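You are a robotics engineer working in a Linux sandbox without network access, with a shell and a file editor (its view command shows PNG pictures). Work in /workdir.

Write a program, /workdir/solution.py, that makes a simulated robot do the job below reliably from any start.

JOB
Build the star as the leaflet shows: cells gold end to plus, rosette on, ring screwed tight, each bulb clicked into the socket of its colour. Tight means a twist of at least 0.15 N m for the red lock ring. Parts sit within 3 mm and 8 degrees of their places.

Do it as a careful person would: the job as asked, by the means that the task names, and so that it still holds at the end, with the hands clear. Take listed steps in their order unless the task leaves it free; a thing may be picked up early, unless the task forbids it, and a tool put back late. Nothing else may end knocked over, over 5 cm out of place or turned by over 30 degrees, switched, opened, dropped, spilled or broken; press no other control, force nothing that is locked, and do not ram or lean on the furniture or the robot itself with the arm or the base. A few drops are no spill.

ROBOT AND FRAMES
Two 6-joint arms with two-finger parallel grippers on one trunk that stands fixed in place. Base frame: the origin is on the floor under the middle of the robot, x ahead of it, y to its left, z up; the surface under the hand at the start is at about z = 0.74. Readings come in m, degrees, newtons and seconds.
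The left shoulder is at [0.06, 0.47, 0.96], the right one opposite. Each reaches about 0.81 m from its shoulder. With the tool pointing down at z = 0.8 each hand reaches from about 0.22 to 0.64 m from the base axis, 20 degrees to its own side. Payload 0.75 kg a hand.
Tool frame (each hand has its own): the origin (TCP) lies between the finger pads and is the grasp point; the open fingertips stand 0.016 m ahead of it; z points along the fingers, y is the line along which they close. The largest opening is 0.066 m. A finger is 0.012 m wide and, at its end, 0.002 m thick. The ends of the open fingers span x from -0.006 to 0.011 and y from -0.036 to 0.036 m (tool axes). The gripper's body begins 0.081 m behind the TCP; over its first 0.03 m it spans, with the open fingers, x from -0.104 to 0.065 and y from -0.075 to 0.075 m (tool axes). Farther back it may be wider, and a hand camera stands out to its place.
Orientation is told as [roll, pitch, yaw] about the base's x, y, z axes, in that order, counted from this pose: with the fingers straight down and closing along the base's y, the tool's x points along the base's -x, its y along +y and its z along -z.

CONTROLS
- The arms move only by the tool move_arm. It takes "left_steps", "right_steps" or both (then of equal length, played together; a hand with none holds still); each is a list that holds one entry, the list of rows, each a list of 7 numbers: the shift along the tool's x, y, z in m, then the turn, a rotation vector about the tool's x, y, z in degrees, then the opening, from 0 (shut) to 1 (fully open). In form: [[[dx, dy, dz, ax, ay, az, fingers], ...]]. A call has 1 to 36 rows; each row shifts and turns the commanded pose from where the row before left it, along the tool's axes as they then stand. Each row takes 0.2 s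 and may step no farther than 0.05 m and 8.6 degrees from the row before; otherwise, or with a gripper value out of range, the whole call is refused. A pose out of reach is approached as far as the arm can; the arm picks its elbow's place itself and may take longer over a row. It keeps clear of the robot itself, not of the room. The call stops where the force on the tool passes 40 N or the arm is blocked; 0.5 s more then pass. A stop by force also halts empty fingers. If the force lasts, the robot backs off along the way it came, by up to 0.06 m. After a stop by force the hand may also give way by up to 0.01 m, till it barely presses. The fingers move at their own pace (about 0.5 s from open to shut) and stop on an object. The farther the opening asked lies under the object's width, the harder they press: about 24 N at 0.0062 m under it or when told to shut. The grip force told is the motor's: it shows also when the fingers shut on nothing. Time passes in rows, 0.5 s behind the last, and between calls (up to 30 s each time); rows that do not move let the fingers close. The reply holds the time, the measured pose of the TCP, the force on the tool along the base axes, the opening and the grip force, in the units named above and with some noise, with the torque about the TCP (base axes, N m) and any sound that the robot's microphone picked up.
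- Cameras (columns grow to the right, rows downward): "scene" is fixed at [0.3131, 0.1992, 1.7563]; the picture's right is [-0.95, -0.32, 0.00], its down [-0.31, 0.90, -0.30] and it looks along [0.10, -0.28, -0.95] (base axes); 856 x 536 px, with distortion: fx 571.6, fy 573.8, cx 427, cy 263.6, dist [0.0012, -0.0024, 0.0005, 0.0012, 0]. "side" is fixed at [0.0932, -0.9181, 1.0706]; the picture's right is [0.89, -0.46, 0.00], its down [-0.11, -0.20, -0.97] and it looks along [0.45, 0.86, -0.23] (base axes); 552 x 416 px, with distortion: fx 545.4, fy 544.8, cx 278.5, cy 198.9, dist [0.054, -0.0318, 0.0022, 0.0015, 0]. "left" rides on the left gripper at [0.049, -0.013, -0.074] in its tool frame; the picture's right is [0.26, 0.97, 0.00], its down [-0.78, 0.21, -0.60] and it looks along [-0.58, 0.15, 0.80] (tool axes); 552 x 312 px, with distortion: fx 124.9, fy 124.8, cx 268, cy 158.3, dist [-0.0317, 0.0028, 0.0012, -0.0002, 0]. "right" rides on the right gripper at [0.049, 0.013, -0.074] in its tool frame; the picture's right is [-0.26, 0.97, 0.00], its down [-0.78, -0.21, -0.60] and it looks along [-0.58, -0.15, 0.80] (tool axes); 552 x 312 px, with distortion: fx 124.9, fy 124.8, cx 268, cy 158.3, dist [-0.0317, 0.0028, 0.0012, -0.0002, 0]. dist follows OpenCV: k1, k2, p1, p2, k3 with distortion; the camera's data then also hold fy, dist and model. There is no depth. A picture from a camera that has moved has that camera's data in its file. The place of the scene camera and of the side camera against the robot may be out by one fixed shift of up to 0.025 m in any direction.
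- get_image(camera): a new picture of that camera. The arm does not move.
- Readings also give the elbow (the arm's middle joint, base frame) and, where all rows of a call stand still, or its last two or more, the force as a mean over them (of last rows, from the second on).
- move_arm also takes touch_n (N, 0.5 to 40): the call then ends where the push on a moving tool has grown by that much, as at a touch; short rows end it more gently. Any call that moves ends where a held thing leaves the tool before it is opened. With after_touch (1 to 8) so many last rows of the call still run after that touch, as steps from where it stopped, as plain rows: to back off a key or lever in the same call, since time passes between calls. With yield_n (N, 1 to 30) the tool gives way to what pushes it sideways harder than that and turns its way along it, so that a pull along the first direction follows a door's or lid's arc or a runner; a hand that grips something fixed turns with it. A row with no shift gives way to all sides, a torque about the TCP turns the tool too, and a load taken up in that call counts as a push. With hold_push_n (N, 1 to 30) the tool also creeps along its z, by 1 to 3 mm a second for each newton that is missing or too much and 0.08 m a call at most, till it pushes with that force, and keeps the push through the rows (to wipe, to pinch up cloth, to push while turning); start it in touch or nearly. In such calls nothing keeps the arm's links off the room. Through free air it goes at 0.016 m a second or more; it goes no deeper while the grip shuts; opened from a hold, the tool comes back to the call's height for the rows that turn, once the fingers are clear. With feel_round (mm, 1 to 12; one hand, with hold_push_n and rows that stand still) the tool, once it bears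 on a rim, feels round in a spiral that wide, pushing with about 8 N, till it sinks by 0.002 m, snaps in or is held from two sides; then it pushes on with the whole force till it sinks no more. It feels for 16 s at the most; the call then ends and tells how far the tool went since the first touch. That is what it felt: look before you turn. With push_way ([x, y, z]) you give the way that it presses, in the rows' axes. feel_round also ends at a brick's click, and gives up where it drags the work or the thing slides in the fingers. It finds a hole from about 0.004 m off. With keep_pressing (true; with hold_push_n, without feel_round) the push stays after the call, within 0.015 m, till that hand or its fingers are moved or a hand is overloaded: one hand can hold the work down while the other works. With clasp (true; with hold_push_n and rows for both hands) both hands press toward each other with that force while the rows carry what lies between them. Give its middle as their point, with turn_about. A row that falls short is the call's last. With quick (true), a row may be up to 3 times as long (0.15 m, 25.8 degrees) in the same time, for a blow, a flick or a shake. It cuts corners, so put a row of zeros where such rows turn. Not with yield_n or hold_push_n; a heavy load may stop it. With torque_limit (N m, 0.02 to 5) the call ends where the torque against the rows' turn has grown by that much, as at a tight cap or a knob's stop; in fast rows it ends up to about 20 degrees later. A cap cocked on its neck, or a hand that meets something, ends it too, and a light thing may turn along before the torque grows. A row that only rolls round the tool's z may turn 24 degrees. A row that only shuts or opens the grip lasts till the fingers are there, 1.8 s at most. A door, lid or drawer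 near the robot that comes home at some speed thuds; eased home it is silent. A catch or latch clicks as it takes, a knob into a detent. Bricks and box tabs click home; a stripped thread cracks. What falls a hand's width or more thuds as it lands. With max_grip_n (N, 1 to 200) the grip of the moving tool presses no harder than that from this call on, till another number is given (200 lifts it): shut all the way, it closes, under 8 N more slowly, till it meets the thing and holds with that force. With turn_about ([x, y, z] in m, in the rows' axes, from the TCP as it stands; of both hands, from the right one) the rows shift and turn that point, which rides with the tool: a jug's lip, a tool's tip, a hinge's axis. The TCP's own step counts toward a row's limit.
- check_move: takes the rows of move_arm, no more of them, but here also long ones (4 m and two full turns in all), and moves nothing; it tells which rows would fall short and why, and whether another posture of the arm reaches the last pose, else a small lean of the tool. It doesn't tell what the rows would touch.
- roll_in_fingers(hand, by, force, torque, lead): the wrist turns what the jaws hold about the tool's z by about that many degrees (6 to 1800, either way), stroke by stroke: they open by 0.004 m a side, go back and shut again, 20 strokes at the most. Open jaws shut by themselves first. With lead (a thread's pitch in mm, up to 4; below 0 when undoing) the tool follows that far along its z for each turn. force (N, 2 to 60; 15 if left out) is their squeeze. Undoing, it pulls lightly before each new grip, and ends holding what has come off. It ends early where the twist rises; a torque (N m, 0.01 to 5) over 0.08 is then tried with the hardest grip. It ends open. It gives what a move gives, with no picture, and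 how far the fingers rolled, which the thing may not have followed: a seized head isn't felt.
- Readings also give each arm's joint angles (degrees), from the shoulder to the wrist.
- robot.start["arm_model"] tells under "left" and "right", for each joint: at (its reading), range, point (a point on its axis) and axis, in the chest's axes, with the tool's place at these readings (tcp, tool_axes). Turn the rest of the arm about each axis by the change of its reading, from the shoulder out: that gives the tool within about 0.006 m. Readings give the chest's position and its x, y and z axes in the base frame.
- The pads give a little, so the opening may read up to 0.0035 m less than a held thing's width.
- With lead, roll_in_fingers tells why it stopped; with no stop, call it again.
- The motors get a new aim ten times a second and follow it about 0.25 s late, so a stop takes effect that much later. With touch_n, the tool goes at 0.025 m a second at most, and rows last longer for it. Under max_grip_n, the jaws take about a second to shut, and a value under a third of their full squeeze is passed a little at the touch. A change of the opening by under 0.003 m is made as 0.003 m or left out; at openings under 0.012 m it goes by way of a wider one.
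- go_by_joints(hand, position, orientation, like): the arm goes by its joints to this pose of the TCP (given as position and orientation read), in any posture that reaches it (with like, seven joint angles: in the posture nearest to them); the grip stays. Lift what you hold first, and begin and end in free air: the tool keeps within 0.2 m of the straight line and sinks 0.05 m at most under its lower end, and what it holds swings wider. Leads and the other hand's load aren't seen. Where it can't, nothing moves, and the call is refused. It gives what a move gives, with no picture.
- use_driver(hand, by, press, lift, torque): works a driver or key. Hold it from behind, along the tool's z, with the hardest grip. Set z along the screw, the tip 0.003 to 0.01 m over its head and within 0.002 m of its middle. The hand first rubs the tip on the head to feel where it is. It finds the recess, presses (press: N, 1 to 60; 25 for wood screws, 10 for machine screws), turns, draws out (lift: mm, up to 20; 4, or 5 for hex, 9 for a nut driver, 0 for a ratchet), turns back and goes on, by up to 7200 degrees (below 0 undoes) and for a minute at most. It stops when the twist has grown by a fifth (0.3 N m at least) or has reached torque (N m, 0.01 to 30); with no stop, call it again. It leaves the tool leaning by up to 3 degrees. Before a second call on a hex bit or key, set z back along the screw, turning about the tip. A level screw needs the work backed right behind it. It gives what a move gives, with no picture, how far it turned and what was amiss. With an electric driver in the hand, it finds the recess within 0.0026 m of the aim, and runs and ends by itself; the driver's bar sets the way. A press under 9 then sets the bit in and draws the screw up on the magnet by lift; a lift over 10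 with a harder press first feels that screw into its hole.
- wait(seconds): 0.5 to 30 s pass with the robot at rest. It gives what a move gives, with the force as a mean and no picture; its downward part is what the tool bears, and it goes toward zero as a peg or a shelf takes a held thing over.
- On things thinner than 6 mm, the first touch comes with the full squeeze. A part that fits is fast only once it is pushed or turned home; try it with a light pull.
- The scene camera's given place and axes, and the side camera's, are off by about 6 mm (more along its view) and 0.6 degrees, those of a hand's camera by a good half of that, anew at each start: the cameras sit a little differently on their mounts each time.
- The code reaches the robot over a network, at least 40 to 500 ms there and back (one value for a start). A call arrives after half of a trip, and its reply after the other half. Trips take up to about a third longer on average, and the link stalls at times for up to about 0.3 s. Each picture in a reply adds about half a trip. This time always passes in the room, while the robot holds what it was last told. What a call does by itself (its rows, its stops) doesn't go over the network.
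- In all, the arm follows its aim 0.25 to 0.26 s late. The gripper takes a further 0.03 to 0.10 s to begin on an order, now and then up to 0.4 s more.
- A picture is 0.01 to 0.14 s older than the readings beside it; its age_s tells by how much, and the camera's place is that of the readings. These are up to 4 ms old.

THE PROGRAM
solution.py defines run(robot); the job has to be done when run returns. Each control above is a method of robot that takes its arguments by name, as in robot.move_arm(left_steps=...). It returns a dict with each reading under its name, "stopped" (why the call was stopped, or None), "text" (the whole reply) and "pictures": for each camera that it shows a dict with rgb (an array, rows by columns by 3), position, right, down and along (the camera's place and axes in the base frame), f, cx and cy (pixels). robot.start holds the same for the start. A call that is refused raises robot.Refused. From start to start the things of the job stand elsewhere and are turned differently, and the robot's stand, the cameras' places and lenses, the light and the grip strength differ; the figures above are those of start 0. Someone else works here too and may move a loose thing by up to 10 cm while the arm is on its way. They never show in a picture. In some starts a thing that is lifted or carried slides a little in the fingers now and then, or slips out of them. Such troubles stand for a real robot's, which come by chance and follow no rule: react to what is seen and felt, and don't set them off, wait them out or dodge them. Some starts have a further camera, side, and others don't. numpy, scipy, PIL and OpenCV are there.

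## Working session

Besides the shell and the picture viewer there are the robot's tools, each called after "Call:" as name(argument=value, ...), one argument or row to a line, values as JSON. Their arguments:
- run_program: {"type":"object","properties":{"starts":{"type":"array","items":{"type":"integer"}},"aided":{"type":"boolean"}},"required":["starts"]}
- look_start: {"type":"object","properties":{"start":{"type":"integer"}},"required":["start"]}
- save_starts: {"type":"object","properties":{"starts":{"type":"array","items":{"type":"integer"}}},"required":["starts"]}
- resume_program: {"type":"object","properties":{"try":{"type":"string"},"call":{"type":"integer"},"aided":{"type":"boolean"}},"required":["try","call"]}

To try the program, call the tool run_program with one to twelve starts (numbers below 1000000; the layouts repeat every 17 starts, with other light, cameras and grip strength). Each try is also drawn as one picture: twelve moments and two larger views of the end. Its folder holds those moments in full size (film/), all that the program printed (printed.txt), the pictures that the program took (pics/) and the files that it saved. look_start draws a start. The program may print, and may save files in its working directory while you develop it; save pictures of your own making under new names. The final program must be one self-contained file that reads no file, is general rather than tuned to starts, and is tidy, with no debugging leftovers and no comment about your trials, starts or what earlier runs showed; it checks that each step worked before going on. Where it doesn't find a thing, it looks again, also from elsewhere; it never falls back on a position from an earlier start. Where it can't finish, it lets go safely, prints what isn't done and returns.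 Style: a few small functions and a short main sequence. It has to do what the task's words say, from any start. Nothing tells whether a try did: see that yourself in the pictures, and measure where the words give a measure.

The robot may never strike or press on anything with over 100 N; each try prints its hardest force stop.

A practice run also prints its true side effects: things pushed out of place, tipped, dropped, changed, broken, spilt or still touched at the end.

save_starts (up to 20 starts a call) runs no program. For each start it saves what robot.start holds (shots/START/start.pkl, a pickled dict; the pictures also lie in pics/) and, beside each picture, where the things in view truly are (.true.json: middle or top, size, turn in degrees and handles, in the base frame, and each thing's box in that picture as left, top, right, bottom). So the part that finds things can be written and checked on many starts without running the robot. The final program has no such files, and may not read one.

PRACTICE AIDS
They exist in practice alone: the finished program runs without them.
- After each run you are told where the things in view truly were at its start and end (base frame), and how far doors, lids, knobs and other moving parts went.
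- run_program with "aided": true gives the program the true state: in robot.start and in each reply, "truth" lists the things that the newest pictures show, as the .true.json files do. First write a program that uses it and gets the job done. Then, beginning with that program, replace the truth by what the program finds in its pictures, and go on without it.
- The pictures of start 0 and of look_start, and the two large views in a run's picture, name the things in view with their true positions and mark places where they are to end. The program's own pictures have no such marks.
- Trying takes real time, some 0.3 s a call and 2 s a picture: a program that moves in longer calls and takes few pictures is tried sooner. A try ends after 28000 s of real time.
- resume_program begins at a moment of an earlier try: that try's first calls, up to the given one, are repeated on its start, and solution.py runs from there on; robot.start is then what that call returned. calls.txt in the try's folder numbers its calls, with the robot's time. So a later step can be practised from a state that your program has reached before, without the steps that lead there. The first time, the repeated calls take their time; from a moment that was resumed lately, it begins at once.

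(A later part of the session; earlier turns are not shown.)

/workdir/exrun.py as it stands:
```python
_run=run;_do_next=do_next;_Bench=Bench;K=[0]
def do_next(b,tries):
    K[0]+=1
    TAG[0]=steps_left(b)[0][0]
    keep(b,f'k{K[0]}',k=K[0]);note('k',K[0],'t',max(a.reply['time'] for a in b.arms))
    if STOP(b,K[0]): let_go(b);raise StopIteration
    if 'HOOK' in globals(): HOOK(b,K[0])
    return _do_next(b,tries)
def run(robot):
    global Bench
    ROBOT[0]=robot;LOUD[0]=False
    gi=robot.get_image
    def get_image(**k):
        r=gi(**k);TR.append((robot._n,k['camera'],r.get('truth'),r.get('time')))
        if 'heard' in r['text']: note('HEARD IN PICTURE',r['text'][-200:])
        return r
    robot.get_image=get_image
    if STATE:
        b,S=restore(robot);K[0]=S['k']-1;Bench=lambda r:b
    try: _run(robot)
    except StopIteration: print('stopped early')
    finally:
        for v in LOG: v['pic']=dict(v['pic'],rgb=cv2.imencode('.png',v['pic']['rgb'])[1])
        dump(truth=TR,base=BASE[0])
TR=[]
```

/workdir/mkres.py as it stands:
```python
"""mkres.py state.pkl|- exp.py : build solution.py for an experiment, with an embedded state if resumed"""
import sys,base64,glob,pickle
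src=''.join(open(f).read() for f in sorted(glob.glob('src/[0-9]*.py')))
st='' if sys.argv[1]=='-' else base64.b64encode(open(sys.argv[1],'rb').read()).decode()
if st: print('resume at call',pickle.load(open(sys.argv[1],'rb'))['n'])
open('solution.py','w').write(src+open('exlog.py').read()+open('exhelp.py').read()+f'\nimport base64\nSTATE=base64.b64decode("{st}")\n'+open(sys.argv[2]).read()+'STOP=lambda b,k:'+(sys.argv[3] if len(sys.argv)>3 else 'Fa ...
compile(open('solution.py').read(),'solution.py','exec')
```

```bash
cd /workdir && cat src/10_geometry.py src/20_vision.py
```

```text
"""Build the pepper-light star: cells, rosette, lock ring, white bulb, coloured bulbs.

The arms are first calibrated on pictures of the star frame. Every part is then
measured with a hand camera before it is gripped, in the fingers and in its seat.
Lengths are in metres, angles in degrees, poses are 4 x 4 matrices.
"""
from collections import Counter, namedtuple
from contextlib import suppress
from copy import copy
from functools import partial
from itertools import product

import cv2
import numpy as np
from numpy.linalg import inv, norm
from scipy.optimize import least_squares
from scipy.spatial.transform import Rotation

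UP = np.array([0.0, 0.0, 1.0])
TABLE = 0.74


class Trouble(Exception):
    """A step did not work out."""


# ---------------------------------------------------------------- geometry

def shift(x=0.0, y=0.0, z=0.0):
    pose = np.eye(4)
    pose[:3, 3] = x, y, z
    return pose


def turn(axis, angle):
    i, j = {"x": (1, 2), "y": (2, 0), "z": (0, 1)}[axis]
    pose = np.eye(4)
    pose[i, i] = pose[j, j] = np.cos(np.radians(angle))
    pose[j, i] = np.sin(np.radians(angle))
    pose[i, j] = -pose[j, i]
    return pose


def from_step(step):
    """The pose of a shift followed by a rotation vector."""
    pose = shift(*step[:3])
    pose[:3, :3] = cv2.Rodrigues(np.radians(np.asarray(step[3:], float)))[0]
    return pose


def to_step(pose):
    return np.r_[pose[:3, 3], Rotation.from_matrix(pose[:3, :3]).as_rotvec(degrees=True)]


def apply(pose, points):
    return np.asarray(points) @ pose[:3, :3].T + pose[:3, 3]


def wrap(angle):
    return (angle + 180) % 360 - 180


def bearing(vector):
    return np.degrees(np.arctan2(vector[1], vector[0]))


def polar(radius, angle, z=0.0):
    angle = np.radians(angle)
    return np.stack(np.broadcast_arrays(radius * np.cos(angle), radius * np.sin(angle), z), -1)


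def angle_between(a, b):
    return np.degrees(np.arccos(np.clip(a @ b / norm(a) / norm(b), -1, 1)))


def gap(a, b):
    """The level distance between two poses."""
    return norm(a[:2, 3] - b[:2, 3])


def covers(corners, point):
    """Whether a point lies over or under a polygon."""
    return cv2.pointPolygonTest(corners[:, :2].astype(np.float32), point[:2].tolist(), False) > 0


def pointing(point, heading, tilt):
    """The tool at a point, its fingers tilted from straight down toward a heading."""
    return shift(*point) @ turn("z", heading) @ turn("y", 180 - tilt)


# -------------------------------------------------------------- kinematics

SHOULDER = {"left": np.array([0.06, 0.47, 0.96]), "right": np.array([0.06, -0.47, 0.96])}
UPPER_ARM, ELBOW_KINK, FOREARM, HAND = 0.30585, 11.227, 0.3, 0.1997
JOINT_LOW = np.array([-170, -95, 22, -168, -100, -168])
JOINT_HIGH = np.array([170, 69, 168, 168, 121, 168])


def forward(side, q):
    elbow = shift(*SHOULDER[side]) @ turn("z", q[0]) @ turn("y", q[1] + ELBOW_KINK) @ shift(z=UPPER_ARM)
    wrist = elbow @ turn("y", q[2] - ELBOW_KINK) @ shift(z=FOREARM)
    return wrist @ turn("z", q[3]) @ turn("y", q[4]) @ turn("z", q[5]) @ shift(z=HAND)


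def postures(side, pose):
    """The joint angles that give a tool pose, one set for each way the wrist can bend."""
    wrist = pose[:3, 3] - HAND * pose[:3, 2] - SHOULDER[side]
    span = norm(wrist)
    if not 0.05 < span < UPPER_ARM + FOREARM:
        return []
    bend = np.degrees(np.arccos((span**2 - UPPER_ARM**2 - FOREARM**2) / (2 * UPPER_ARM * FOREARM)))
    rise = np.degrees(np.arccos((span**2 + UPPER_ARM**2 - FOREARM**2) / (2 * UPPER_ARM * span)))
    arm = [bearing(wrist), angle_between(wrist, UP) - rise - ELBOW_KINK, bend + ELBOW_KINK]
    rest = (turn("z", arm[0]) @ turn("y", arm[1] + arm[2]))[:3, :3].T @ pose[:3, :3]
    roll, pitch, spin = bearing(rest[:, 2]), angle_between(rest[:, 2], UP), bearing(rest[2] * [-1, 1, 1])
    return [np.r_[arm, roll, pitch, spin], np.r_[arm, wrap(roll + 180), -pitch, wrap(spin + 180)]]


def jacobian(side, q, point):
    """The shift of a point in the tool's frame, and the tool's turn, for one degree of each joint."""
    here = forward(side, q)
    moved = [forward(side, q + 0.01 * unit) for unit in np.eye(6)]
    return np.array([np.r_[apply(pose, point) - apply(here, point), to_step(pose @ inv(here))[3:]]
                     for pose in moved]).T / 0.01


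# ------------------------------------------------------------------ vision

# Hue from, hue span, saturation from and to, and value from and to, with the star's board as white.
COLOURS = {
    "red": (338, 31, 0.45, 1, 0.25, 9),
    "orange": (10, 24, 0.66, 1, 0.4, 9),
    "yellow": (46, 22, 0.5, 1, 0.35, 9),
    "green": (105, 60, 0.45, 1, 0.3, 9),
    "blue": (205, 45, 0.4, 1, 0.2, 9),
    "white": (0, 360, 0, 0.17, 0.66, 9),
    "gold": (32, 15, 0.48, 1, 0.3, 9),
    "brass": (34, 24, 0.33, 1, 0.2, 9),
    "dark green": (70, 120, 0.15, 1, 0, 0.5),
    "black": (0, 360, 0, 0.36, 0, 0.36),
    "hole": (0, 360, 0, 1, 0, 9),
    "finger": (0, 360, 0, 1, 0, 0.36),
    "pine": (29, 12, 0.25, 0.52, 0.5, 9),
    "table": (14, 17, 0.24, 0.54, 0.25, 0.8),
    "ground": (0, 70, 0.05, 0.7, 0.22, 0.85),
    "any": (0, 360, 0, 1, 0, 9),
}
Edge = namedtuple("Edge", "inside outside points tangents")
Fit = namedtuple("Fit", "pose weights count share")


def within(hsv, bounds):
    start, span, pale, vivid, dim, bright = np.moveaxis(np.asarray(bounds, np.float32), -1, 0)
    return (((hsv[..., 0] - start) % 360 <= span) & (hsv[..., 1] >= pale) & (hsv[..., 1] <= vivid)
            & (hsv[..., 2] >= dim) & (hsv[..., 2] <= bright))


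class View:
    """A picture, its colours balanced, with the camera's pose in the base frame."""

    def __init__(self, picture, pose, white):
        self.picture, self.pose = picture, pose
        self.rgb = (picture["rgb"] / white).astype(np.float32)

    def project(self, points):
        """The pixels of points; far off the picture for those that it does not show."""
        lens, local = self.picture, apply(inv(self.pose), points)
        depth = np.maximum(local[..., 2], 1e-3)
        x, y = local[..., 0] / depth, local[..., 1] / depth
        k1, k2, p1, p2, k3 = lens["dist"]
        r = np.minimum(x * x + y * y, 1.6 * (lens["cx"]**2 + lens["cy"]**2) / lens["f"]**2)
        gain = 1 + r * (k1 + r * (k2 + r * k3))
        u = x * gain + 2 * p1 * x * y + p2 * (r + 2 * x * x)
        v = y * gain + 2 * p2 * x * y + p1 * (r + 2 * y * y)
        pixels = np.stack([lens["f"] * u + lens["cx"], lens["fy"] * v + lens["cy"]], -1)
        return np.where(local[..., 2:] > 0.01, pixels, -1e4)

    def sample(self, pixels):
        pixels = np.clip(pixels, -1e4, 1e4).astype(np.float32)
        return cv2.remap(self.rgb, pixels[..., 0], pixels[..., 1], cv2.INTER_LINEAR)

    def colours(self, points):
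        """Hue, saturation and value at a two-dimensional array of points."""
        return cv2.cvtColor(self.sample(self.project(points)), cv2.COLOR_RGB2HSV)


def camera_pose(picture):
    pose = shift(*picture["position"])
    pose[:3, :3] = Rotation.from_matrix(np.c_[picture["right"], picture["down"], picture["along"]]).as_matrix()
    return pose


def find_edges(view, shape, pose, reach, by_colour=True):
    """Search across a shape's outline for the changes of colour that it should show, or for any change.

    Gives the outline's points that are in view, their normals in the picture, the pixels found and which were found.
    """
    edges = [edge for edge in shape(apply(inv(pose), view.pose[:3, 3])) if edge.inside != edge.outside or not by_colour]
    points, tangents = (np.concatenate([edge[k] for edge in edges]) for k in (2, 3))
    inside, outside = (np.array([[COLOURS[edge[k]]] for edge in edges for _ in edge.points]) for k in (0, 1))
    pixels = view.project(apply(pose, points))
    along = view.project(apply(pose, points + 1e-5 * tangents / norm(tangents, axis=1)[:, None])) - pixels
    normals = along[:, ::-1] * [-1, 1] / (norm(along, axis=1)[:, None] + 1e-12)
    steps = np.arange(-reach - 2, reach + 2.1, 0.5)
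    rgb = view.sample(pixels[:, None] + steps[:, None] * normals[:, None])
    hsv = cv2.cvtColor(rgb, cv2.COLOR_RGB2HSV)
    slope = np.pad(norm(rgb[:, 2:] - rgb[:, :-2], axis=2), ((0, 0), (1, 1)))
    own, other, middle = within(hsv, inside), within(hsv, outside), slope[:, 4:-4]
    hole = np.array([[edge.outside == "hole"] for edge in edges for _ in edge.points])
    beyond = np.where(hole, hsv[:, 8:, 2] < 0.8 * hsv[:, :-8, 2], other[:, 8:] & ~own[:, 8:])
    fitting = (own[:, :-8] | own[:, 1:-7]) & beyond & (middle > 0.045) if by_colour else middle > 0.02
    peak = (middle >= slope[:, 3:-5]) & (middle >= slope[:, 5:-3])
    score = fitting * peak * np.sqrt(middle) * np.exp(-(steps[4:-4] / reach)**2)
    near = score.argmax(1)[:, None] + np.arange(2, 7)
    weight = np.take_along_axis(slope, near, 1)
    weight = weight - 0.5 * weight.min(1, keepdims=True) + 1e-9
    offset = (weight * steps[near]).sum(1) / weight.sum(1)
    shown = np.all((pixels > 2) & (pixels < np.array(view.rgb.shape[1::-1]) - 3), 1)
    return points[shown], normals[shown], (pixels + offset[:, None] * normals)[shown], score.max(1)[shown] > 0


def fit(view, shape, guess, spread, reaches=(8, 5, 3, 2), by_colour=True):
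    """Move a shape onto its edges in a view; spread tells how far the guess may be off along its axes."""
    pose, probes = guess, np.diag([1e-5] * 3 + [1e-2] * 3)
    for reach in reaches:
        points, normals, pixels, hit = find_edges(view, shape, pose, reach, by_colour)

        def misses(trial):
            return ((view.project(apply(trial, points[hit])) - pixels[hit]) * normals[hit]).sum(1)

        for _ in range(4):
            miss = misses(pose)
            slopes = np.array([(misses(pose @ from_step(probe)) - miss) / probe.sum() for probe in probes]).T
            trust = 1 / (1 + (4 * miss / reach)**2) / (0.4 * reach)**2
            weights = slopes.T @ (slopes * trust[:, None])
            hold = 1 / np.square(spread)
            pull = slopes.T @ (trust * miss) + hold * to_step(inv(guess) @ pose)
            pose = pose @ from_step(-np.linalg.solve(weights + np.diag(hold), pull))
    count = int((np.abs(misses(pose)) < 0.9).sum())
    return Fit(pose, weights, count, count / max(20, len(points)))


def rim(inside, outside, radius, z, centre=(0, 0, 0), count=24):
    """A circle about the z axis seen from above; a negative radius makes it the edge of a hole."""
    angles = np.arange(count) * 360 / count
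    return Edge(inside, outside, polar(radius, angles, z) + centre, polar(1, angles + 90))


def flanks(inside, outside, profile, eye):
    """The two sides that an eye sees of a body of revolution, given as pairs of height and radius."""
    heights, radii = np.transpose(profile)
    ends = np.linspace(heights[0], heights[-1], int(np.ptp(heights) / 0.003) + 2)
    z = np.tile((ends[1:] + ends[:-1]) / 2, 2)
    radius, slope = np.interp(z, heights, radii), np.tile(np.diff(np.interp(ends, heights, radii)) / np.diff(ends), 2)
    cosine = (radius + slope * (eye[2] - z)) / (norm(eye[:2]) + 1e-9)
    angles = bearing(eye) + np.degrees(np.arccos(np.clip(cosine, -1, 1))) * np.repeat([1, -1], len(z) // 2)
    points, shown = polar(radius, angles, z), np.abs(cosine) < 1
    return Edge(inside, outside, points[shown], np.cross(polar(1, angles, -slope), points - eye)[shown])


def arc(inside, outside, z, radius, eye, way, end=False):
    """The part of a circle round a body that an eye sees; the inside colour lies that way along z."""
    far = end and (eye[2] - z) * way < 0
    angles = bearing(eye) + 180 * far + np.linspace(-1, 1, int(radius / 0.0015) + 2) * (45 if radius < 0.015 else 80)
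    return Edge(inside, outside, polar(radius, angles, z), polar(-way if far else way, angles + 90))


def unhidden(edge, profile, eye):
    """The part of an edge that a body of revolution does not hide from an eye."""
    way = eye - edge.points
    ray = edge.points + np.arange(0.001, 0.05, 0.002)[:, None, None] * way / norm(way, axis=1)[:, None]
    clear = (norm(ray[..., :2], axis=2) > np.interp(ray[..., 2], *np.transpose(profile), 0, 0) - 0.0004).all(0)
    return edge._replace(points=edge.points[clear], tangents=edge.tangents[clear])


MAP_CORNER, MAP_SIZE, GRID = np.array([0.17, -0.72]), np.array([0.66, 1.44]), 0.002
TABLE_TINT = np.array([0.59, 0.45, 0.355])


def map_points(z, step):
    """A level grid over the table; rows go along x and columns along y."""
    x, y = (MAP_CORNER[k] + step * np.arange(round(MAP_SIZE[k] / step)) for k in (0, 1))
    return np.stack(np.broadcast_arrays(x[:, None], y, z), -1)


def white_of(picture, pose, cast):
    """The colour of white in a picture: its level from the table, its cast from the star's board if in view."""
    raw = View(picture, pose, 1.0)
    rgb = raw.sample(raw.project(map_points(TABLE, 0.005)[14:-14, 34:-34])).reshape(1, -1, 3)
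    hsv = cv2.cvtColor(rgb, cv2.COLOR_RGB2HSV)
    wood = within(hsv, (0, 45, 0.2, 0.7, 45, 255))
    if wood.sum() < 50:
        return 220 * (np.ones(3) if cast is None else cast)
    white = np.median(rgb[wood], 0) / TABLE_TINT
    if cast is not None:
        white = white[0] * cast
    board = within(cv2.cvtColor((rgb / white).astype(np.float32), cv2.COLOR_RGB2HSV), COLOURS["white"])
    board &= rgb.max(2) < 252
    if cast is None and board.sum() > 300:
        white = white[0] * np.median(rgb[board] / rgb[board][:, :1], 0)
    return white
```

```bash
cd /workdir && cat src/30_shapes.py; python3 mkres.py runs/050_start134/k10.pkl exrun.py 'b.cells[1].seated or k>12'
```

```text
# ------------------------------------------------------------------ shapes

# Heights on the star; the ring is put on where the thread starts and is screwed down to the rosette's hub.
BOARD, SOCKET_TOP, SHOULDER_TOP, HUB_TOP, THREAD_START, POST_TOP = 0.012, 0.028, 0.0365, 0.0495, 0.0585, 0.0626
CHAMFER = 0.0015
SOCKET_ANGLE = {"orange": 18, "red": 90, "yellow": 162, "green": 234, "blue": 306}
SOCKETS = {colour: polar(0.113, angle) for colour, angle in SOCKET_ANGLE.items()}
STAR_CORNERS = polar(np.tile([0.1665, 0.0787], 5), 18 + 36 * np.arange(10), BOARD)
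BULB_FOOT, BULB_COLLAR = -0.0328, -0.0223
GLASS = [(-0.011, 0.0084), (-0.0075, 0.0097), (-0.0035, 0.0114), (0.001, 0.0115), (0.0055, 0.0111),
         (0.01, 0.0096), (0.015, 0.008), (0.02, 0.0062), (0.0245, 0.0037), (0.027, 0.001)]


def star_shape(eye):
    """The frame has its origin on the table under the post, and its plus marks toward x."""
    edges = []
    for k, (a, b) in enumerate(zip(STAR_CORNERS, np.roll(STAR_CORNERS, -1, 0))):
        parts = np.linspace(0.05, 0.8, 12) if k % 2 else np.linspace(0.2, 0.95, 12)
        edges.append(Edge("white", "ground", a + parts[:, None] * (b - a), np.tile(b - a, (12, 1))))
    for colour, centre in SOCKETS.items():
        edges += [rim(colour, "white", 0.01645, BOARD + 0.0011, centre),
                  rim(colour, "hole", -0.006, SOCKET_TOP - CHAMFER, centre, 12)]
    return edges + [flanks("dark green", "white", [(0.016, 0.0168), (0.032, 0.0168)], eye),
                    rim("dark green", "white", 0.0168, BOARD),
                    rim("white", "hole", -0.006, POST_TOP - CHAMFER, count=12)]


def socket_shape(colour):
    """One socket, in the star's frame; the white one is in the post, with the lock ring round it."""
    if colour == "white":
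        return lambda eye: [rim("red", "any", 0.0202, POST_TOP, count=40), rim("red", "any", -0.0127, POST_TOP),
                            rim("white", "hole", -0.006, POST_TOP - CHAMFER, count=16)]

    def edges(eye):
        flange = unhidden(rim(colour, "any", 0.01645, 0.0141, count=30), [(BOARD, 0.0104), (SOCKET_TOP, 0.0104)],
                          eye - SOCKETS[colour])
        top = rim(colour, "any", 0.0104, SOCKET_TOP)
        mouth = rim(colour, "hole", -0.006, SOCKET_TOP - CHAMFER, count=16)
        return [edge._replace(points=edge.points + SOCKETS[colour]) for edge in (flange, top, mouth)]
    return edges


FINGERTIP = 0.018
# Edges of a finger that its camera sees, in mm, with y counted from the tip's inner face.
FINGER_EDGES = np.array([[[-2.9, 0.4, 12.8], [-22.8, 5.6, -45.0]], [[3.0, 0.0, 17.0], [-2.6, 0.1, 14.6]],
                         [[16.4, 17.5, -22.9], [8.6, 3.3, 13.9]], [[13.5, 5.5, -46.3], [17.5, 6.0, -50.6]],
                         [[20.3, 7.3, -53.3], [16.9, 7.6, -55.2]], [[-18.1, 7.2, -59.6], [-18.1, 7.2, -66.4]]])


def finger_shape(opening):
    edges = []
    for side, (ends, count) in product((1, -1), zip(FINGER_EDGES, (14, 3, 12, 4, 3, 4))):
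        a, b = (ends / 1000 + [0, opening / 2, 0]) * [1, side, 1]
        edges.append(Edge("finger", "any", np.linspace(a, b, count), np.tile(side * (b - a), (count, 1))))
    return lambda eye: edges


def revolve(profile, centre=(0, 0, 0), step=0.0014):
    """Points all over a body of revolution and its top."""
    corners = np.r_[profile, [[profile[-1][0], 0]]]
    line = np.concatenate([np.linspace(a, b, int(norm(b - a) / step) + 2) for a, b in zip(corners, corners[1:])])
    return centre + np.concatenate([polar(radius, np.arange(0, 360, np.degrees(step / (radius + step))), z)
                                    for z, radius in line])


def block(xs, ys, zs, step):
    """Points all over the faces of a box."""
    points = np.stack(np.meshgrid(*[np.linspace(a, b, int((b - a) / step) + 2) for a, b in (xs, ys, zs)]), -1)
    points = points.reshape(-1, 3)
    return points[((points == points.min(0)) | (points == points.max(0))).any(1)]


def star_points():
    flat = block((-0.17, 0.17), (-0.17, 0.17), (BOARD, BOARD), 0.0014)
    board = flat[[covers(STAR_CORNERS, point) for point in flat]]
    clips = [block(sorted([0.016 * end, 0.03 * end]), (y - 0.01, y + 0.01), (0.029, 0.029), 0.0014)
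             for end, y in product((1, -1), (0.04, -0.04))]
    beds = [block((-0.03, 0.03), (y - 0.009, y + 0.009), (0.014, 0.014), 0.0014) for y in (0.04, -0.04)]
    return np.concatenate([board, *clips, *beds, revolve([(SHOULDER_TOP, 0.0168)]), revolve([(POST_TOP, 0.013)])]
                          + [revolve([(0.014, 0.0165), (0.014, 0.011), (SOCKET_TOP, 0.011)], centre)
                             for centre in SOCKETS.values()])


def finger_points():
    """The outside of the finger at +y, with y counted from its tip's inner face."""
    points = []
    for back in np.r_[0:0.03:0.003, 0.03:0.1:0.007]:
        wide = min(back, 0.07)
        points.append(block((-0.002 - 0.33 * wide, 0.008 + 0.25 * wide), (0.09 * wide, 0.0025 + 0.39 * back),
                            (FINGERTIP - back,) * 2, 0.005 + back / 5))
    return np.unique(np.concatenate(points), axis=0)


STAR_POINTS, FINGER_POINTS = star_points(), finger_points()
# The rail, the hand camera, the block opposite it and the wrist.
HAND_POINTS = np.concatenate([block((-0.035, 0.035), (-0.075, 0.075), (-0.12, -0.081), 0.016),
                              block((0.035, 0.064), (-0.028, 0.028), (-0.1, -0.071), 0.014),
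                              block((-0.104, -0.035), (-0.03, 0.03), (-0.14, -0.092), 0.016),
                              block((-0.045, 0.045), (-0.04, 0.04), (-0.23, -0.12), 0.022)])


class Thing:
    """Something on the table: its edges as a function of the eye, points on its surface and its pose.

    The fingers grip it across a width and stay above a floor; enough is the share of its edges that proves it.
    """

    def __init__(self, name, shape, points, enough, width=0.0, floor=0.0):
        self.name, self.shape, self.points, self.enough = name, shape, points, enough
        self.width, self.floor, self.pose, self.tried = width, floor, None, []

    def at(self, pose):
        """The same thing, imagined elsewhere."""
        other = copy(self)
        other.pose = pose
        return other


GLIMPSE = Thing("partly hidden star frame", star_shape, None, 0.15)


class Block(Thing):
    """A block of pine that is only in the way."""

    def __init__(self, name, length, breadth, height):
        self.corners = np.array([[1, 1, 2], [-1, 1, 2], [-1, -1, 2], [1, -1, 2]]) * [length, breadth, height] / 2
        edges = [Edge("pine", "any", np.linspace(a, b, 14)[1:-1], np.tile(b - a, (12, 1)))
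                 for a, b in zip(self.corners, np.roll(self.corners, -1, 0))]
        super().__init__(name, lambda eye: edges, block(*self.corners[[2, 0]].T, 0.0014), 0.4)

    def is_under(self, points):
        return np.all(np.abs(apply(inv(self.pose), points))[..., :2] < self.corners[0, :2], -1)


class Part(Thing):
    """A body of revolution about z: bands of one colour each, as pairs of height and radius.

    Its rests are the poses, above the table's origin, in which it may be found, and it is laid down in
    the first. In the star's frame it belongs at its seat; if it misses that, it stops higher by its entry.
    """

    def __init__(self, name, bands, rests, seat, entry, push, width, floor, bore=0.0):
        self.bands, self.rests, self.seat, self.entry, self.push, self.bore = bands, rests, seat, entry, push, bore
        self.profile, self.socket = np.concatenate([profile for _, profile in bands]), None
        self.clicked = self.seated = False
        super().__init__(name, self.edges, revolve(self.profile), 0.45, width, floor)

    def edges(self, eye):
        (first, _), (last, _) = self.bands[0], self.bands[-1]
        ends = (first, *self.profile[0], 1), (last, *self.profile[-1], -1)
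        edges = [flanks(colour, "any", profile, eye) for colour, profile in self.bands]
        edges += [arc(above, below, *profile[0], eye, 1)
                  for (below, _), (above, profile) in zip(self.bands, self.bands[1:])]
        edges += [arc(colour, "any", z, radius, eye, way, True) for colour, z, radius, way in ends]
        if self.bore:
            edges.append(rim(last, "any", -self.bore, self.profile[-1, 0]))
        elif angle_between(eye, UP) < 25:
            edges = [edges[len(self.bands) - 1], rim(last, "any", *self.profile[self.profile[:, 1].argmax(), ::-1])]
        else:
            edges += [arc(colour, colour, z, radius, eye, way)
                      for colour, z, radius, way in ends if radius > 0.006 and (z - eye[2]) * way > 0.004]
            edges = [unhidden(edge, self.profile, eye) for edge in edges]
        if self.profile[0, 1] > 0.03:
            edges = [rim(first, "any", *self.profile[0, ::-1], count=60), edges[-1]]
        return edges


def lying(height, dip=0):
    return shift(z=TABLE + height) @ turn("y", 90 + dip)


def make_cell(which, y):
    bands = [("black", [(-0.025, 0.007), (0.0085, 0.007)]), ("gold", [(0.0085, 0.007), (0.0245, 0.007)])]
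    seat = shift(0, y, 0.024) @ turn("y", 90)
    return Part(f"{which} cell", bands, [lying(0.007)], seat, 0.012, 17, 0.014, -0.0055)


def make_rosette():
    bands = [("gold", [(0.004, 0.061), (0.005, 0.0223), (0.013, 0.0223)])]
    return Part("rosette", bands, [shift(z=TABLE)], shift(z=SHOULDER_TOP), 0.025, 6, 0.0446, 0.005, 0.0127)


def make_ring():
    bands = [("red", [(0, 0.0202), (0.013, 0.0202)])]
    return Part("ring", bands, [shift(z=TABLE)], shift(z=THREAD_START), 0.0058, 6, 0.0404, 0.003, 0.0128)


def make_bulb(colour):
    bands = [("brass", [(BULB_FOOT, 0.0053), (-0.0308, 0.0058), (BULB_COLLAR, 0.0058)]),
             ("dark green", [(BULB_COLLAR, 0.0092), (GLASS[0][0], 0.0092)]), (colour, GLASS)]
    mouth = POST_TOP * UP if colour == "white" else SOCKETS[colour] + SOCKET_TOP * UP
    bulb = Part(f"{colour} bulb", bands, [lying(0.0115, -6), lying(0.0115, 5), shift(z=TABLE + 0.04)],
                shift(*mouth - BULB_COLLAR * UP), 0.012, 15, 0.023, -0.012)
    bulb.socket = Thing("socket", socket_shape(colour), None, 0.5)
    return bulb
resume at call 209
```

Call:
resume_program(
  try="050_start134",
  call=209,
  aided=true,
)

```text
start 134: the program ran to its end; ended at 466 s after 21 calls; force stops 0; side effects: none; picture: runs/062_start134/film.png
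truly, at the start (base frame, m): star frame middle [0.655, 0.074, 0.771], turned -91.0 degrees; gold rosette middle [0.74, 0.381, 0.746], turned 141.0 degrees; green bulb middle [0.372, -0.071, 0.751], turned -97.0 degrees; white bulb middle [0.411, -0.363, 0.751], turned -74.0 degrees; red bulb middle [0.589, -0.412, 0.751], turned -179.0 degrees; orange bulb middle [0.452, -0.061, 0.751], turned -88.0 degrees; blue bulb middle [0.402, -0.144, 0.751], turned -129.0 degrees; yellow bulb middle [0.456, -0.302, 0.751], turned -32.0 degrees; penlight cell middle [0.469, 0.103, 0.747], turned -102.0 degrees; penlight cell middle [0.457, 0.258, 0.753], turned 40.0 degrees; red lock ring middle [0.492, 0.423, 0.746], turned 108.0 degrees; cell rest middle [0.441, 0.214, 0.744], turned -125.0 degrees; bulb holder middle [0.56, -0.25, 0.749], turned -90.0 degrees
truly, at the end (base frame, m): star frame middle [0.41, -0.003, 0.771], turned -134.0 degrees; gold rosette middle [0.74, 0.381, 0.746], turned 141.0 degrees; green bulb middle [0.416, -0.236, 0.751], turned 125.0 degrees; white bulb middle [0.411, -0.363, 0.751], turned -74.0 degrees; red bulb middle [0.589, -0.412, 0.751], turned -179.0 degrees; orange bulb middle [0.499, -0.398, 0.751], turned 72.0 degrees; blue bulb middle [0.496, -0.479, 0.751], turned 88.0 degrees; yellow bulb middle [0.456, -0.302, 0.751], turned -32.0 degrees; penlight cell middle [0.429, -0.021, 0.765], turned -134.0 degrees; penlight cell middle [0.371, 0.035, 0.765], turned -134.0 degrees; red lock ring middle [0.492, 0.423, 0.746], turned 108.0 degrees
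stopped early
```

```bash
cd /workdir && python3 build.py solution.py | grep -v "unused local"; wc -l solution.py; grep -n "dev\|note(" solution.py | head; cp -r src src_old9
```

```text
unused globals set()
unread attrs set()
unused methods set()
1659 lines; longest 120 ; over 120: 0
1659 solution.py
```

Call:
run_program(
  starts=[306,307,308,309,310,311,312,313,314,315,316,317],
)

```text
start 306: the program ran to its end; ended at 1010 s after 466 calls; force stops 0; side effects: none; picture: runs/063_start306/film.png
truly, at the start (base frame, m): star frame middle [0.594, -0.065, 0.771], turned 179.0 degrees; gold rosette middle [0.713, 0.17, 0.746], turned 95.0 degrees; green bulb middle [0.405, -0.2, 0.751], turned 11.0 degrees; white bulb middle [0.593, -0.486, 0.751], turned 21.0 degrees; red bulb middle [0.422, -0.294, 0.751], turned -116.0 degrees; orange bulb middle [0.725, -0.36, 0.751], turned -97.0 degrees; blue bulb middle [0.346, -0.365, 0.751], turned -121.0 degrees; yellow bulb middle [0.692, -0.272, 0.751], turned -1.0 degrees; penlight cell middle [0.332, 0.161, 0.747], turned 37.0 degrees; penlight cell middle [0.388, 0.214, 0.747], turned 108.0 degrees; red lock ring middle [0.574, 0.287, 0.746], turned 98.0 degrees; bulb holder middle [0.56, -0.35, 0.749], turned -90.0 degrees; cell rest middle [0.52, 0.19, 0.744], turned -90.0 degrees
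truly, at the end (base frame, m): star frame middle [0.419, -0.002, 0.771], turned -156.0 degrees; gold rosette middle [0.413, 0.011, 0.783], turned 21.0 degrees; green bulb middle [0.436, 0.121, 0.787], turned -137.0 degrees; white bulb middle [0.413, 0.011, 0.822], turned -173.0 degrees; red bulb middle [0.459, -0.091, 0.787], turned -164.0 degrees; orange bulb middle [0.33, -0.064, 0.787], turned 139.0 degrees; blue bulb middle [0.316, 0.067, 0.787], turned -63.0 degrees; yellow bulb middle [0.525, 0.023, 0.787], turned -69.0 degrees; penlight cell middle [0.397, 0.048, 0.765], turned -156.0 degrees; penlight cell middle [0.43, -0.025, 0.765], turned -156.0 degrees; red lock ring middle [0.413, 0.011, 0.796], turned -12.0 degrees
While trying to fit the first cell: the first cell is not where it was.
While trying to fit the white bulb: the white bulb is not fast on its seat.
The star is built.

start 307: the program ran to its end; ended at 999 s after 455 calls; force stops 0; side effects: none; picture: runs/063_start307/film.png
truly, at the start (base frame, m): star frame middle [0.604, 0.086, 0.771], turned -82.0 degrees; gold rosette middle [0.676, 0.345, 0.746], turned -103.0 degrees; green bulb middle [0.644, -0.358, 0.751], turned 12.0 degrees; white bulb middle [0.33, -0.012, 0.751], turned 10.0 degrees; red bulb middle [0.34, -0.257, 0.751], turned -159.0 degrees; orange bulb middle [0.329, -0.12, 0.751], turned -93.0 degrees; blue bulb middle [0.625, -0.133, 0.751], turned -140.0 degrees; yellow bulb middle [0.444, -0.367, 0.751], turned 155.0 degrees; penlight cell middle [0.307, 0.244, 0.747], turned -173.0 degrees; penlight cell middle [0.431, 0.463, 0.747], turned 76.0 degrees; red lock ring middle [0.51, 0.51, 0.746], turned 63.0 degrees; cell rest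 middle [0.47, 0.34, 0.744], turned -90.0 degrees; bulb holder middle [0.51, -0.2, 0.749], turned -90.0 degrees
truly, at the end (base frame, m): star frame middle [0.422, 0.038, 0.771], turned -63.0 degrees; gold rosette middle [0.41, 0.031, 0.783], turned 114.0 degrees; green bulb middle [0.299, 0.048, 0.787], turned -19.0 degrees; white bulb middle [0.409, 0.031, 0.822], turned -76.0 degrees; red bulb middle [0.509, 0.082, 0.787], turned -77.0 degrees; orange bulb middle [0.489, -0.048, 0.787], turned -67.0 degrees; blue bulb middle [0.359, -0.069, 0.787], turned -9.0 degrees; yellow bulb middle [0.391, 0.142, 0.787], turned -120.0 degrees; penlight cell middle [0.374, 0.013, 0.766], turned -62.0 degrees; penlight cell middle [0.445, 0.049, 0.766], turned -64.0 degrees; red lock ring middle [0.409, 0.031, 0.796], turned -68.0 degrees; cell rest middle [0.47, 0.34, 0.744], turned -90.0 degrees
While trying to fit the rosette: the rosette is not where it was.
The star is built.

start 308: the program ran to its end; ended at 814 s after 396 calls; force stops 0; side effects: none; picture: runs/063_start308/film.png
truly, at the start (base frame, m): star frame middle [0.528, -0.041, 0.771], turned 180.0 degrees; gold rosette middle [0.661, 0.192, 0.746], turned -178.0 degrees; green bulb middle [0.599, -0.23, 0.751], turned 163.0 degrees; white bulb middle [0.677, -0.239, 0.751], turned 96.0 degrees; red bulb middle [0.328, -0.367, 0.751], turned -58.0 degrees; orange bulb middle [0.395, -0.236, 0.751], turned -145.0 degrees; blue bulb middle [0.298, -0.248, 0.751], turned 14.0 degrees; yellow bulb middle [0.634, -0.343, 0.751], turned -95.0 degrees; penlight cell middle [0.28, 0.167, 0.747], turned -33.0 degrees; penlight cell middle [0.496, 0.155, 0.753], turned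 -98.0 degrees; red lock ring middle [0.562, 0.36, 0.746], turned -111.0 degrees; bulb holder middle [0.51, -0.35, 0.749], turned -90.0 degrees; cell rest middle [0.473, 0.159, 0.744], turned -98.0 degrees
truly, at the end (base frame, m): star frame middle [0.397, -0.005, 0.771], turned 159.0 degrees; gold rosette middle [0.402, 0.008, 0.783], turned 95.0 degrees; green bulb middle [0.495, 0.069, 0.787], turned -72.0 degrees; white bulb middle [0.402, 0.008, 0.822], turned -171.0 degrees; red bulb middle [0.362, -0.097, 0.787], turned -14.0 degrees; orange bulb middle [0.29, 0.014, 0.787], turned -48.0 degrees; blue bulb middle [0.372, 0.116, 0.787], turned -125.0 degrees; yellow bulb middle [0.489, -0.062, 0.787], turned -42.0 degrees; penlight cell middle [0.416, 0.045, 0.765], turned 159.0 degrees; penlight cell middle [0.387, -0.029, 0.765], turned 159.0 degrees; red lock ring middle [0.402, 0.008, 0.796], turned -48.0 degrees; bulb holder middle [0.51, -0.35, 0.749], turned -90.0 degrees
The star is built.

start 309: the program ran to its end; ended at 871 s after 392 calls; force stops 0; side effects: none; picture: runs/063_start309/film.png
truly, at the start (base frame, m): star frame middle [0.461, -0.051, 0.771], turned 173.0 degrees; gold rosette middle [0.699, 0.26, 0.746], turned 61.0 degrees; green bulb middle [0.358, -0.336, 0.751], turned 20.0 degrees; white bulb middle [0.655, -0.263, 0.751], turned -73.0 degrees; red bulb middle [0.318, -0.426, 0.751], turned -65.0 degrees; orange bulb middle [0.635, -0.356, 0.751], turned -164.0 degrees; blue bulb middle [0.472, -0.518, 0.751], turned 113.0 degrees; yellow bulb middle [0.418, -0.352, 0.751], turned 169.0 degrees; penlight cell middle [0.363, 0.227, 0.747], turned 113.0 degrees; penlight cell middle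 [0.457, 0.184, 0.753], turned -122.0 degrees; red lock ring middle [0.504, 0.315, 0.746], turned 176.0 degrees; cell rest middle [0.437, 0.197, 0.744], turned -122.0 degrees; bulb holder middle [0.51, -0.35, 0.749], turned -90.0 degrees
truly, at the end (base frame, m): star frame middle [0.404, -0.009, 0.771], turned 160.0 degrees; gold rosette middle [0.409, 0.004, 0.783], turned -61.0 degrees; green bulb middle [0.501, 0.067, 0.787], turned -62.0 degrees; white bulb middle [0.409, 0.005, 0.822], turned -56.0 degrees; red bulb middle [0.37, -0.101, 0.787], turned -54.0 degrees; orange bulb middle [0.297, 0.008, 0.787], turned -64.0 degrees; blue bulb middle [0.378, 0.112, 0.787], turned -125.0 degrees; yellow bulb middle [0.497, -0.064, 0.787], turned -86.0 degrees; penlight cell middle [0.422, 0.042, 0.765], turned 161.0 degrees; penlight cell middle [0.395, -0.033, 0.765], turned 160.0 degrees; red lock ring middle [0.409, 0.005, 0.796], turned 0.0 degrees; bulb holder middle [0.51, -0.35, 0.749], turned -90.0 degrees
The star is built.

start 310: the program ran to its end; ended at 901 s after 419 calls; force stops 0; side effects: none; picture: runs/063_start310/film.png
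truly, at the start (base frame, m): star frame middle [0.503, 0.002, 0.771], turned -1.0 degrees; gold rosette middle [0.698, 0.325, 0.746], turned 88.0 degrees; green bulb middle [0.637, -0.492, 0.751], turned -171.0 degrees; white bulb middle [0.538, -0.497, 0.751], turned -21.0 degrees; red bulb middle [0.399, -0.316, 0.751], turned -60.0 degrees; orange bulb middle [0.35, -0.215, 0.751], turned -81.0 degrees; blue bulb middle [0.61, -0.21, 0.751], turned -118.0 degrees; yellow bulb middle [0.302, -0.217, 0.751], turned 154.0 degrees; penlight cell middle [0.299, 0.107, 0.747], turned -111.0 degrees; penlight cell middle [0.508, 0.388, 0.747], turned 143.0 degrees; red lock ring middle [0.474, 0.465, 0.746], turned -127.0 degrees; bulb holder middle [0.51, -0.3, 0.749], turned -90.0 degrees; cell rest middle [0.472, 0.281, 0.744], turned -68.0 degrees
truly, at the end (base frame, m): star frame middle [0.408, 0.026, 0.771], turned 1.0 degrees; gold rosette middle [0.407, 0.012, 0.783], turned -38.0 degrees; green bulb middle [0.343, -0.08, 0.787], turned -41.0 degrees; white bulb middle [0.408, 0.012, 0.822], turned -33.0 degrees; red bulb middle [0.406, 0.124, 0.787], turned -127.0 degrees; orange bulb middle [0.514, 0.048, 0.787], turned -84.0 degrees; blue bulb middle [0.475, -0.077, 0.787], turned -143.0 degrees; yellow bulb middle [0.301, 0.045, 0.787], turned -98.0 degrees; penlight cell middle [0.407, 0.052, 0.766], turned 0.0 degrees; penlight cell middle [0.408, -0.028, 0.765], turned 1.0 degrees; red lock ring middle [0.408, 0.012, 0.796], turned 35.0 degrees
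While trying to slide the star into reach: the star frame is not where it was.
The star is built.

start 311: the program ran to its end; ended at 890 s after 461 calls; force stops 0; side effects: none; picture: runs/063_start311/film.png
truly, at the start (base frame, m): star frame middle [0.604, 0.11, 0.771], turned 97.0 degrees; gold rosette middle [0.619, 0.355, 0.746], turned -89.0 degrees; green bulb middle [0.338, -0.009, 0.751], turned -95.0 degrees; white bulb middle [0.63, -0.328, 0.751], turned -18.0 degrees; red bulb middle [0.553, -0.363, 0.751], turned 34.0 degrees; orange bulb middle [0.343, -0.291, 0.751], turned -135.0 degrees; blue bulb middle [0.364, -0.083, 0.751], turned 18.0 degrees; yellow bulb middle [0.664, -0.134, 0.751], turned 176.0 degrees; penlight cell middle [0.361, 0.156, 0.747], turned -175.0 degrees; penlight cell middle [0.44, 0.499, 0.747], turned 53.0 degrees; red lock ring middle [0.638, 0.502, 0.746], turned 150.0 degrees; bulb holder middle [0.51, -0.2, 0.749], turned -90.0 degrees; cell rest middle [0.47, 0.34, 0.744], turned -90.0 degrees
truly, at the end (base frame, m): star frame middle [0.397, 0.023, 0.771], turned 90.0 degrees; gold rosette middle [0.411, 0.022, 0.783], turned -119.0 degrees; green bulb middle [0.502, -0.043, 0.787], turned -85.0 degrees; white bulb middle [0.411, 0.023, 0.822], turned -144.0 degrees; red bulb middle [0.299, 0.022, 0.787], turned -30.0 degrees; orange bulb middle [0.376, 0.129, 0.787], turned -131.0 degrees; blue bulb middle [0.502, 0.089, 0.787], turned 136.0 degrees; yellow bulb middle [0.377, -0.084, 0.787], turned -173.0 degrees; penlight cell middle [0.451, 0.023, 0.765], turned 90.0 degrees; penlight cell middle [0.371, 0.023, 0.765], turned 90.0 degrees; red lock ring middle [0.411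, 0.023, 0.796], turned 133.0 degrees; cell rest middle [0.47, 0.34, 0.744], turned -90.0 degrees
The star is built.

start 312: the program ran to its end; ended at 889 s after 460 calls; force stops 0; side effects: none; picture: runs/063_start312/film.png
truly, at the start (base frame, m): star frame middle [0.6, -0.057, 0.771], turned -99.0 degrees; gold rosette middle [0.662, 0.255, 0.746], turned -142.0 degrees; green bulb middle [0.667, -0.339, 0.751], turned 88.0 degrees; white bulb middle [0.283, -0.229, 0.751], turned 75.0 degrees; red bulb middle [0.354, -0.49, 0.751], turned 127.0 degrees; orange bulb middle [0.69, -0.257, 0.751], turned 129.0 degrees; blue bulb middle [0.387, -0.172, 0.751], turned 108.0 degrees; yellow bulb middle [0.647, -0.442, 0.751], turned -65.0 degrees; penlight cell middle [0.348, -0.028, 0.747], turned 24.0 degrees; penlight cell middle [0.491, 0.287, 0.747], turned 86.0 degrees; red lock ring middle [0.436, 0.302, 0.746], turned 72.0 degrees; bulb holder middle [0.51, -0.35, 0.749], turned -90.0 degrees; cell rest middle [0.47, 0.19, 0.744], turned -90.0 degrees
truly, at the end (base frame, m): star frame middle [0.417, 0.003, 0.771], turned -130.0 degrees; gold rosette middle [0.406, 0.011, 0.783], turned -99.0 degrees; green bulb middle [0.379, 0.12, 0.787], turned -128.0 degrees; white bulb middle [0.406, 0.012, 0.822], turned -54.0 degrees; red bulb middle [0.492, -0.06, 0.787], turned -49.0 degrees; orange bulb middle [0.364, -0.092, 0.787], turned -57.0 degrees; blue bulb middle [0.294, 0.019, 0.787], turned -41.0 degrees; yellow bulb middle [0.501, 0.071, 0.787], turned -60.0 degrees; penlight cell middle [0.436, -0.014, 0.765], turned -129.0 degrees; penlight cell middle [0.375, 0.037, 0.766], turned -130.0 degrees; red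 lock ring middle [0.406, 0.012, 0.796], turned -123.0 degrees; bulb holder middle [0.51, -0.35, 0.749], turned -90.0 degrees
The star is built.

start 313: the program ran to its end; ended at 877 s after 465 calls; force stops 0; side effects: none; picture: runs/063_start313/film.png
truly, at the start (base frame, m): star frame middle [0.647, -0.097, 0.771], turned -10.0 degrees; gold rosette middle [0.708, 0.24, 0.746], turned 3.0 degrees; green bulb middle [0.441, -0.065, 0.751], turned -149.0 degrees; white bulb middle [0.731, -0.391, 0.751], turned -171.0 degrees; red bulb middle [0.331, -0.366, 0.751], turned -66.0 degrees; orange bulb middle [0.331, -0.286, 0.751], turned 122.0 degrees; blue bulb middle [0.324, -0.207, 0.751], turned -106.0 degrees; yellow bulb middle [0.574, -0.564, 0.751], turned 126.0 degrees; penlight cell middle [0.382, -0.137, 0.747], turned -32.0 degrees; penlight cell middle [0.594, 0.159, 0.747], turned 60.0 degrees; red lock ring middle [0.57, 0.291, 0.746], turned 46.0 degrees; cell rest middle [0.47, 0.14, 0.744], turned -90.0 degrees; bulb holder middle [0.51, -0.4, 0.749], turned -90.0 degrees
truly, at the end (base frame, m): star frame middle [0.414, 0.02, 0.771], turned -54.0 degrees; gold rosette middle [0.402, 0.012, 0.783], turned -107.0 degrees; green bulb middle [0.291, 0.012, 0.787], turned -49.0 degrees; white bulb middle [0.403, 0.012, 0.822], turned -149.0 degrees; red bulb middle [0.493, 0.078, 0.787], turned -67.0 degrees; orange bulb middle [0.493, -0.054, 0.787], turned -62.0 degrees; blue bulb middle [0.368, -0.095, 0.787], turned -12.0 degrees; yellow bulb middle [0.368, 0.118, 0.787], turned -128.0 degrees; penlight cell middle [0.37, -0.012, 0.765], turned -53.0 degrees; penlight cell middle [0.435, 0.036, 0.765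], turned -55.0 degrees; red lock ring middle [0.403, 0.012, 0.796], turned 80.0 degrees; bulb holder middle [0.51, -0.4, 0.749], turned -90.0 degrees
The star is built.

start 314: the program ran to its end; ended at 983 s after 489 calls; force stops 0; side effects: none; picture: runs/063_start314/film.png
truly, at the start (base frame, m): star frame middle [0.636, 0.11, 0.771], turned 11.0 degrees; gold rosette middle [0.698, 0.439, 0.746], turned 155.0 degrees; green bulb middle [0.334, -0.327, 0.751], turned -110.0 degrees; white bulb middle [0.654, -0.162, 0.751], turned -114.0 degrees; red bulb middle [0.387, -0.22, 0.751], turned 50.0 degrees; orange bulb middle [0.406, -0.082, 0.751], turned -66.0 degrees; blue bulb middle [0.396, -0.151, 0.751], turned -160.0 degrees; yellow bulb middle [0.633, -0.364, 0.751], turned -84.0 degrees; penlight cell middle [0.411, 0.012, 0.747], turned -110.0 degrees; penlight cell middle [0.329, 0.129, 0.747], turned -94.0 degrees; red lock ring middle [0.284, 0.403, 0.746], turned 28.0 degrees; cell rest middle [0.47, 0.34, 0.744], turned -90.0 degrees; bulb holder middle [0.51, -0.2, 0.749], turned -90.0 degrees
truly, at the end (base frame, m): star frame middle [0.398, 0.041, 0.771], turned 14.0 degrees; gold rosette middle [0.401, 0.028, 0.783], turned 81.0 degrees; green bulb middle [0.36, -0.076, 0.787], turned 160.0 degrees; white bulb middle [0.401, 0.028, 0.822], turned -46.0 degrees; red bulb middle [0.373, 0.136, 0.787], turned -118.0 degrees; orange bulb middle [0.496, 0.088, 0.787], turned 91.0 degrees; blue bulb middle [0.487, -0.043, 0.787], turned -45.0 degrees; yellow bulb middle [0.289, 0.035, 0.787], turned -35.0 degrees; penlight cell middle [0.391, 0.067, 0.765], turned 14.0 degrees; penlight cell middle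 [0.411, -0.011, 0.765], turned 14.0 degrees; red lock ring middle [0.401, 0.028, 0.796], turned 52.0 degrees; cell rest middle [0.47, 0.34, 0.744], turned -90.0 degrees
The star is built.

start 315: the program ran to its end; ended at 1044 s after 504 calls; force stops 0; side effects: none; picture: runs/063_start315/film.png
truly, at the start (base frame, m): star frame middle [0.617, 0.117, 0.771], turned 90.0 degrees; gold rosette middle [0.664, 0.376, 0.746], turned 51.0 degrees; green bulb middle [0.608, -0.358, 0.751], turned 117.0 degrees; white bulb middle [0.355, 0.0, 0.751], turned 19.0 degrees; red bulb middle [0.353, -0.247, 0.751], turned -16.0 degrees; orange bulb middle [0.631, -0.1, 0.751], turned 19.0 degrees; blue bulb middle [0.429, -0.085, 0.751], turned -171.0 degrees; yellow bulb middle [0.293, -0.079, 0.751], turned 163.0 degrees; penlight cell middle [0.363, 0.19, 0.747], turned -39.0 degrees; penlight cell middle [0.415, 0.268, 0.747], turned -76.0 degrees; red lock ring middle [0.625, 0.54, 0.746], turned -59.0 degrees; cell rest middle [0.47, 0.34, 0.744], turned -90.0 degrees; bulb holder middle [0.51, -0.2, 0.749], turned -90.0 degrees
truly, at the end (base frame, m): star frame middle [0.391, 0.03, 0.771], turned 88.0 degrees; gold rosette middle [0.405, 0.029, 0.783], turned -97.0 degrees; green bulb middle [0.493, -0.04, 0.787], turned -64.0 degrees; white bulb middle [0.405, 0.029, 0.822], turned 117.0 degrees; red bulb middle [0.293, 0.034, 0.787], turned -38.0 degrees; orange bulb middle [0.374, 0.137, 0.787], turned -110.0 degrees; blue bulb middle [0.498, 0.091, 0.787], turned 138.0 degrees; yellow bulb middle [0.366, -0.076, 0.787], turned 22.0 degrees; penlight cell middle [0.445, 0.028, 0.765], turned 87.0 degrees; penlight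 cell middle [0.365, 0.031, 0.765], turned 87.0 degrees; red lock ring middle [0.405, 0.029, 0.796], turned 127.0 degrees; cell rest middle [0.47, 0.34, 0.744], turned -90.0 degrees
While trying to fit the blue bulb: the hand has no room to put the blue bulb.
The star is built.

start 316: the program ran to its end; ended at 977 s after 482 calls; force stops 0; side effects: none; picture: runs/063_start316/film.png
truly, at the start (base frame, m): star frame middle [0.587, -0.104, 0.771], turned 86.0 degrees; gold rosette middle [0.655, 0.167, 0.746], turned 112.0 degrees; green bulb middle [0.596, -0.563, 0.751], turned 175.0 degrees; white bulb middle [0.417, -0.583, 0.751], turned 166.0 degrees; red bulb middle [0.745, -0.375, 0.751], turned -25.0 degrees; orange bulb middle [0.282, -0.368, 0.751], turned 159.0 degrees; blue bulb middle [0.405, -0.316, 0.751], turned -30.0 degrees; yellow bulb middle [0.38, -0.204, 0.751], turned -25.0 degrees; penlight cell middle [0.375, -0.123, 0.747], turned 34.0 degrees; penlight cell middle [0.614, 0.291, 0.747], turned -56.0 degrees; red lock ring middle [0.499, 0.36, 0.746], turned -167.0 degrees; bulb holder middle [0.51, -0.4, 0.749], turned -90.0 degrees; cell rest middle [0.47, 0.14, 0.744], turned -90.0 degrees
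truly, at the end (base frame, m): star frame middle [0.388, 0.009, 0.771], turned 83.0 degrees; gold rosette middle [0.402, 0.008, 0.783], turned -3.0 degrees; green bulb middle [0.484, -0.068, 0.787], turned -54.0 degrees; white bulb middle [0.402, 0.008, 0.822], turned -175.0 degrees; red bulb middle [0.29, 0.021, 0.787], turned -32.0 degrees; orange bulb middle [0.38, 0.118, 0.787], turned -141.0 degrees; blue bulb middle [0.499, 0.062, 0.787], turned -63.0 degrees; yellow bulb middle [0.355, -0.094, 0.787], turned 133.0 degrees; penlight cell middle [0.362, 0.012, 0.765], turned 84.0 degrees; penlight cell middle [0.441, 0.003, 0.765], turned 84.0 degrees; red lock ring middle [0.402, 0.008, 0.796], turned -145.0 degrees; bulb holder middle [0.51, -0.4, 0.749], turned -90.0 degrees
The star is built.

start 317: the program ran to its end; ended at 869 s after 449 calls; force stops 0; side effects: none; picture: runs/063_start317/film.png
truly, at the start (base frame, m): star frame middle [0.577, 0.005, 0.771], turned -89.0 degrees; gold rosette middle [0.681, 0.298, 0.746], turned 36.0 degrees; green bulb middle [0.647, -0.479, 0.751], turned -46.0 degrees; white bulb middle [0.314, -0.362, 0.751], turned 12.0 degrees; red bulb middle [0.604, -0.179, 0.751], turned 33.0 degrees; orange bulb middle [0.536, -0.215, 0.777], turned -91.0 degrees; blue bulb middle [0.391, -0.19, 0.751], turned -63.0 degrees; yellow bulb middle [0.304, -0.122, 0.751], turned -34.0 degrees; penlight cell middle [0.39, -0.044, 0.747], turned 122.0 degrees; penlight cell middle [0.464, 0.315, 0.747], turned 81.0 degrees; red lock ring middle [0.46, 0.406, 0.746], turned 42.0 degrees; bulb holder middle [0.504, -0.284, 0.749], turned -91.0 degrees; cell rest middle [0.473, 0.239, 0.744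], turned -65.0 degrees
truly, at the end (base frame, m): star frame middle [0.427, 0.019, 0.771], turned -78.0 degrees; gold rosette middle [0.414, 0.015, 0.783], turned 13.0 degrees; green bulb middle [0.311, 0.06, 0.787], turned -57.0 degrees; white bulb middle [0.414, 0.016, 0.822], turned -33.0 degrees; red bulb middle [0.523, 0.04, 0.787], turned -72.0 degrees; orange bulb middle [0.47, -0.081, 0.787], turned -157.0 degrees; blue bulb middle [0.339, -0.068, 0.787], turned -34.0 degrees; yellow bulb middle [0.424, 0.127, 0.787], turned 66.0 degrees; penlight cell middle [0.374, 0.007, 0.765], turned -77.0 degrees; penlight cell middle [0.453, 0.024, 0.765], turned -78.0 degrees; red lock ring middle [0.414, 0.016, 0.796], turned 106.0 degrees
The star is built.
```

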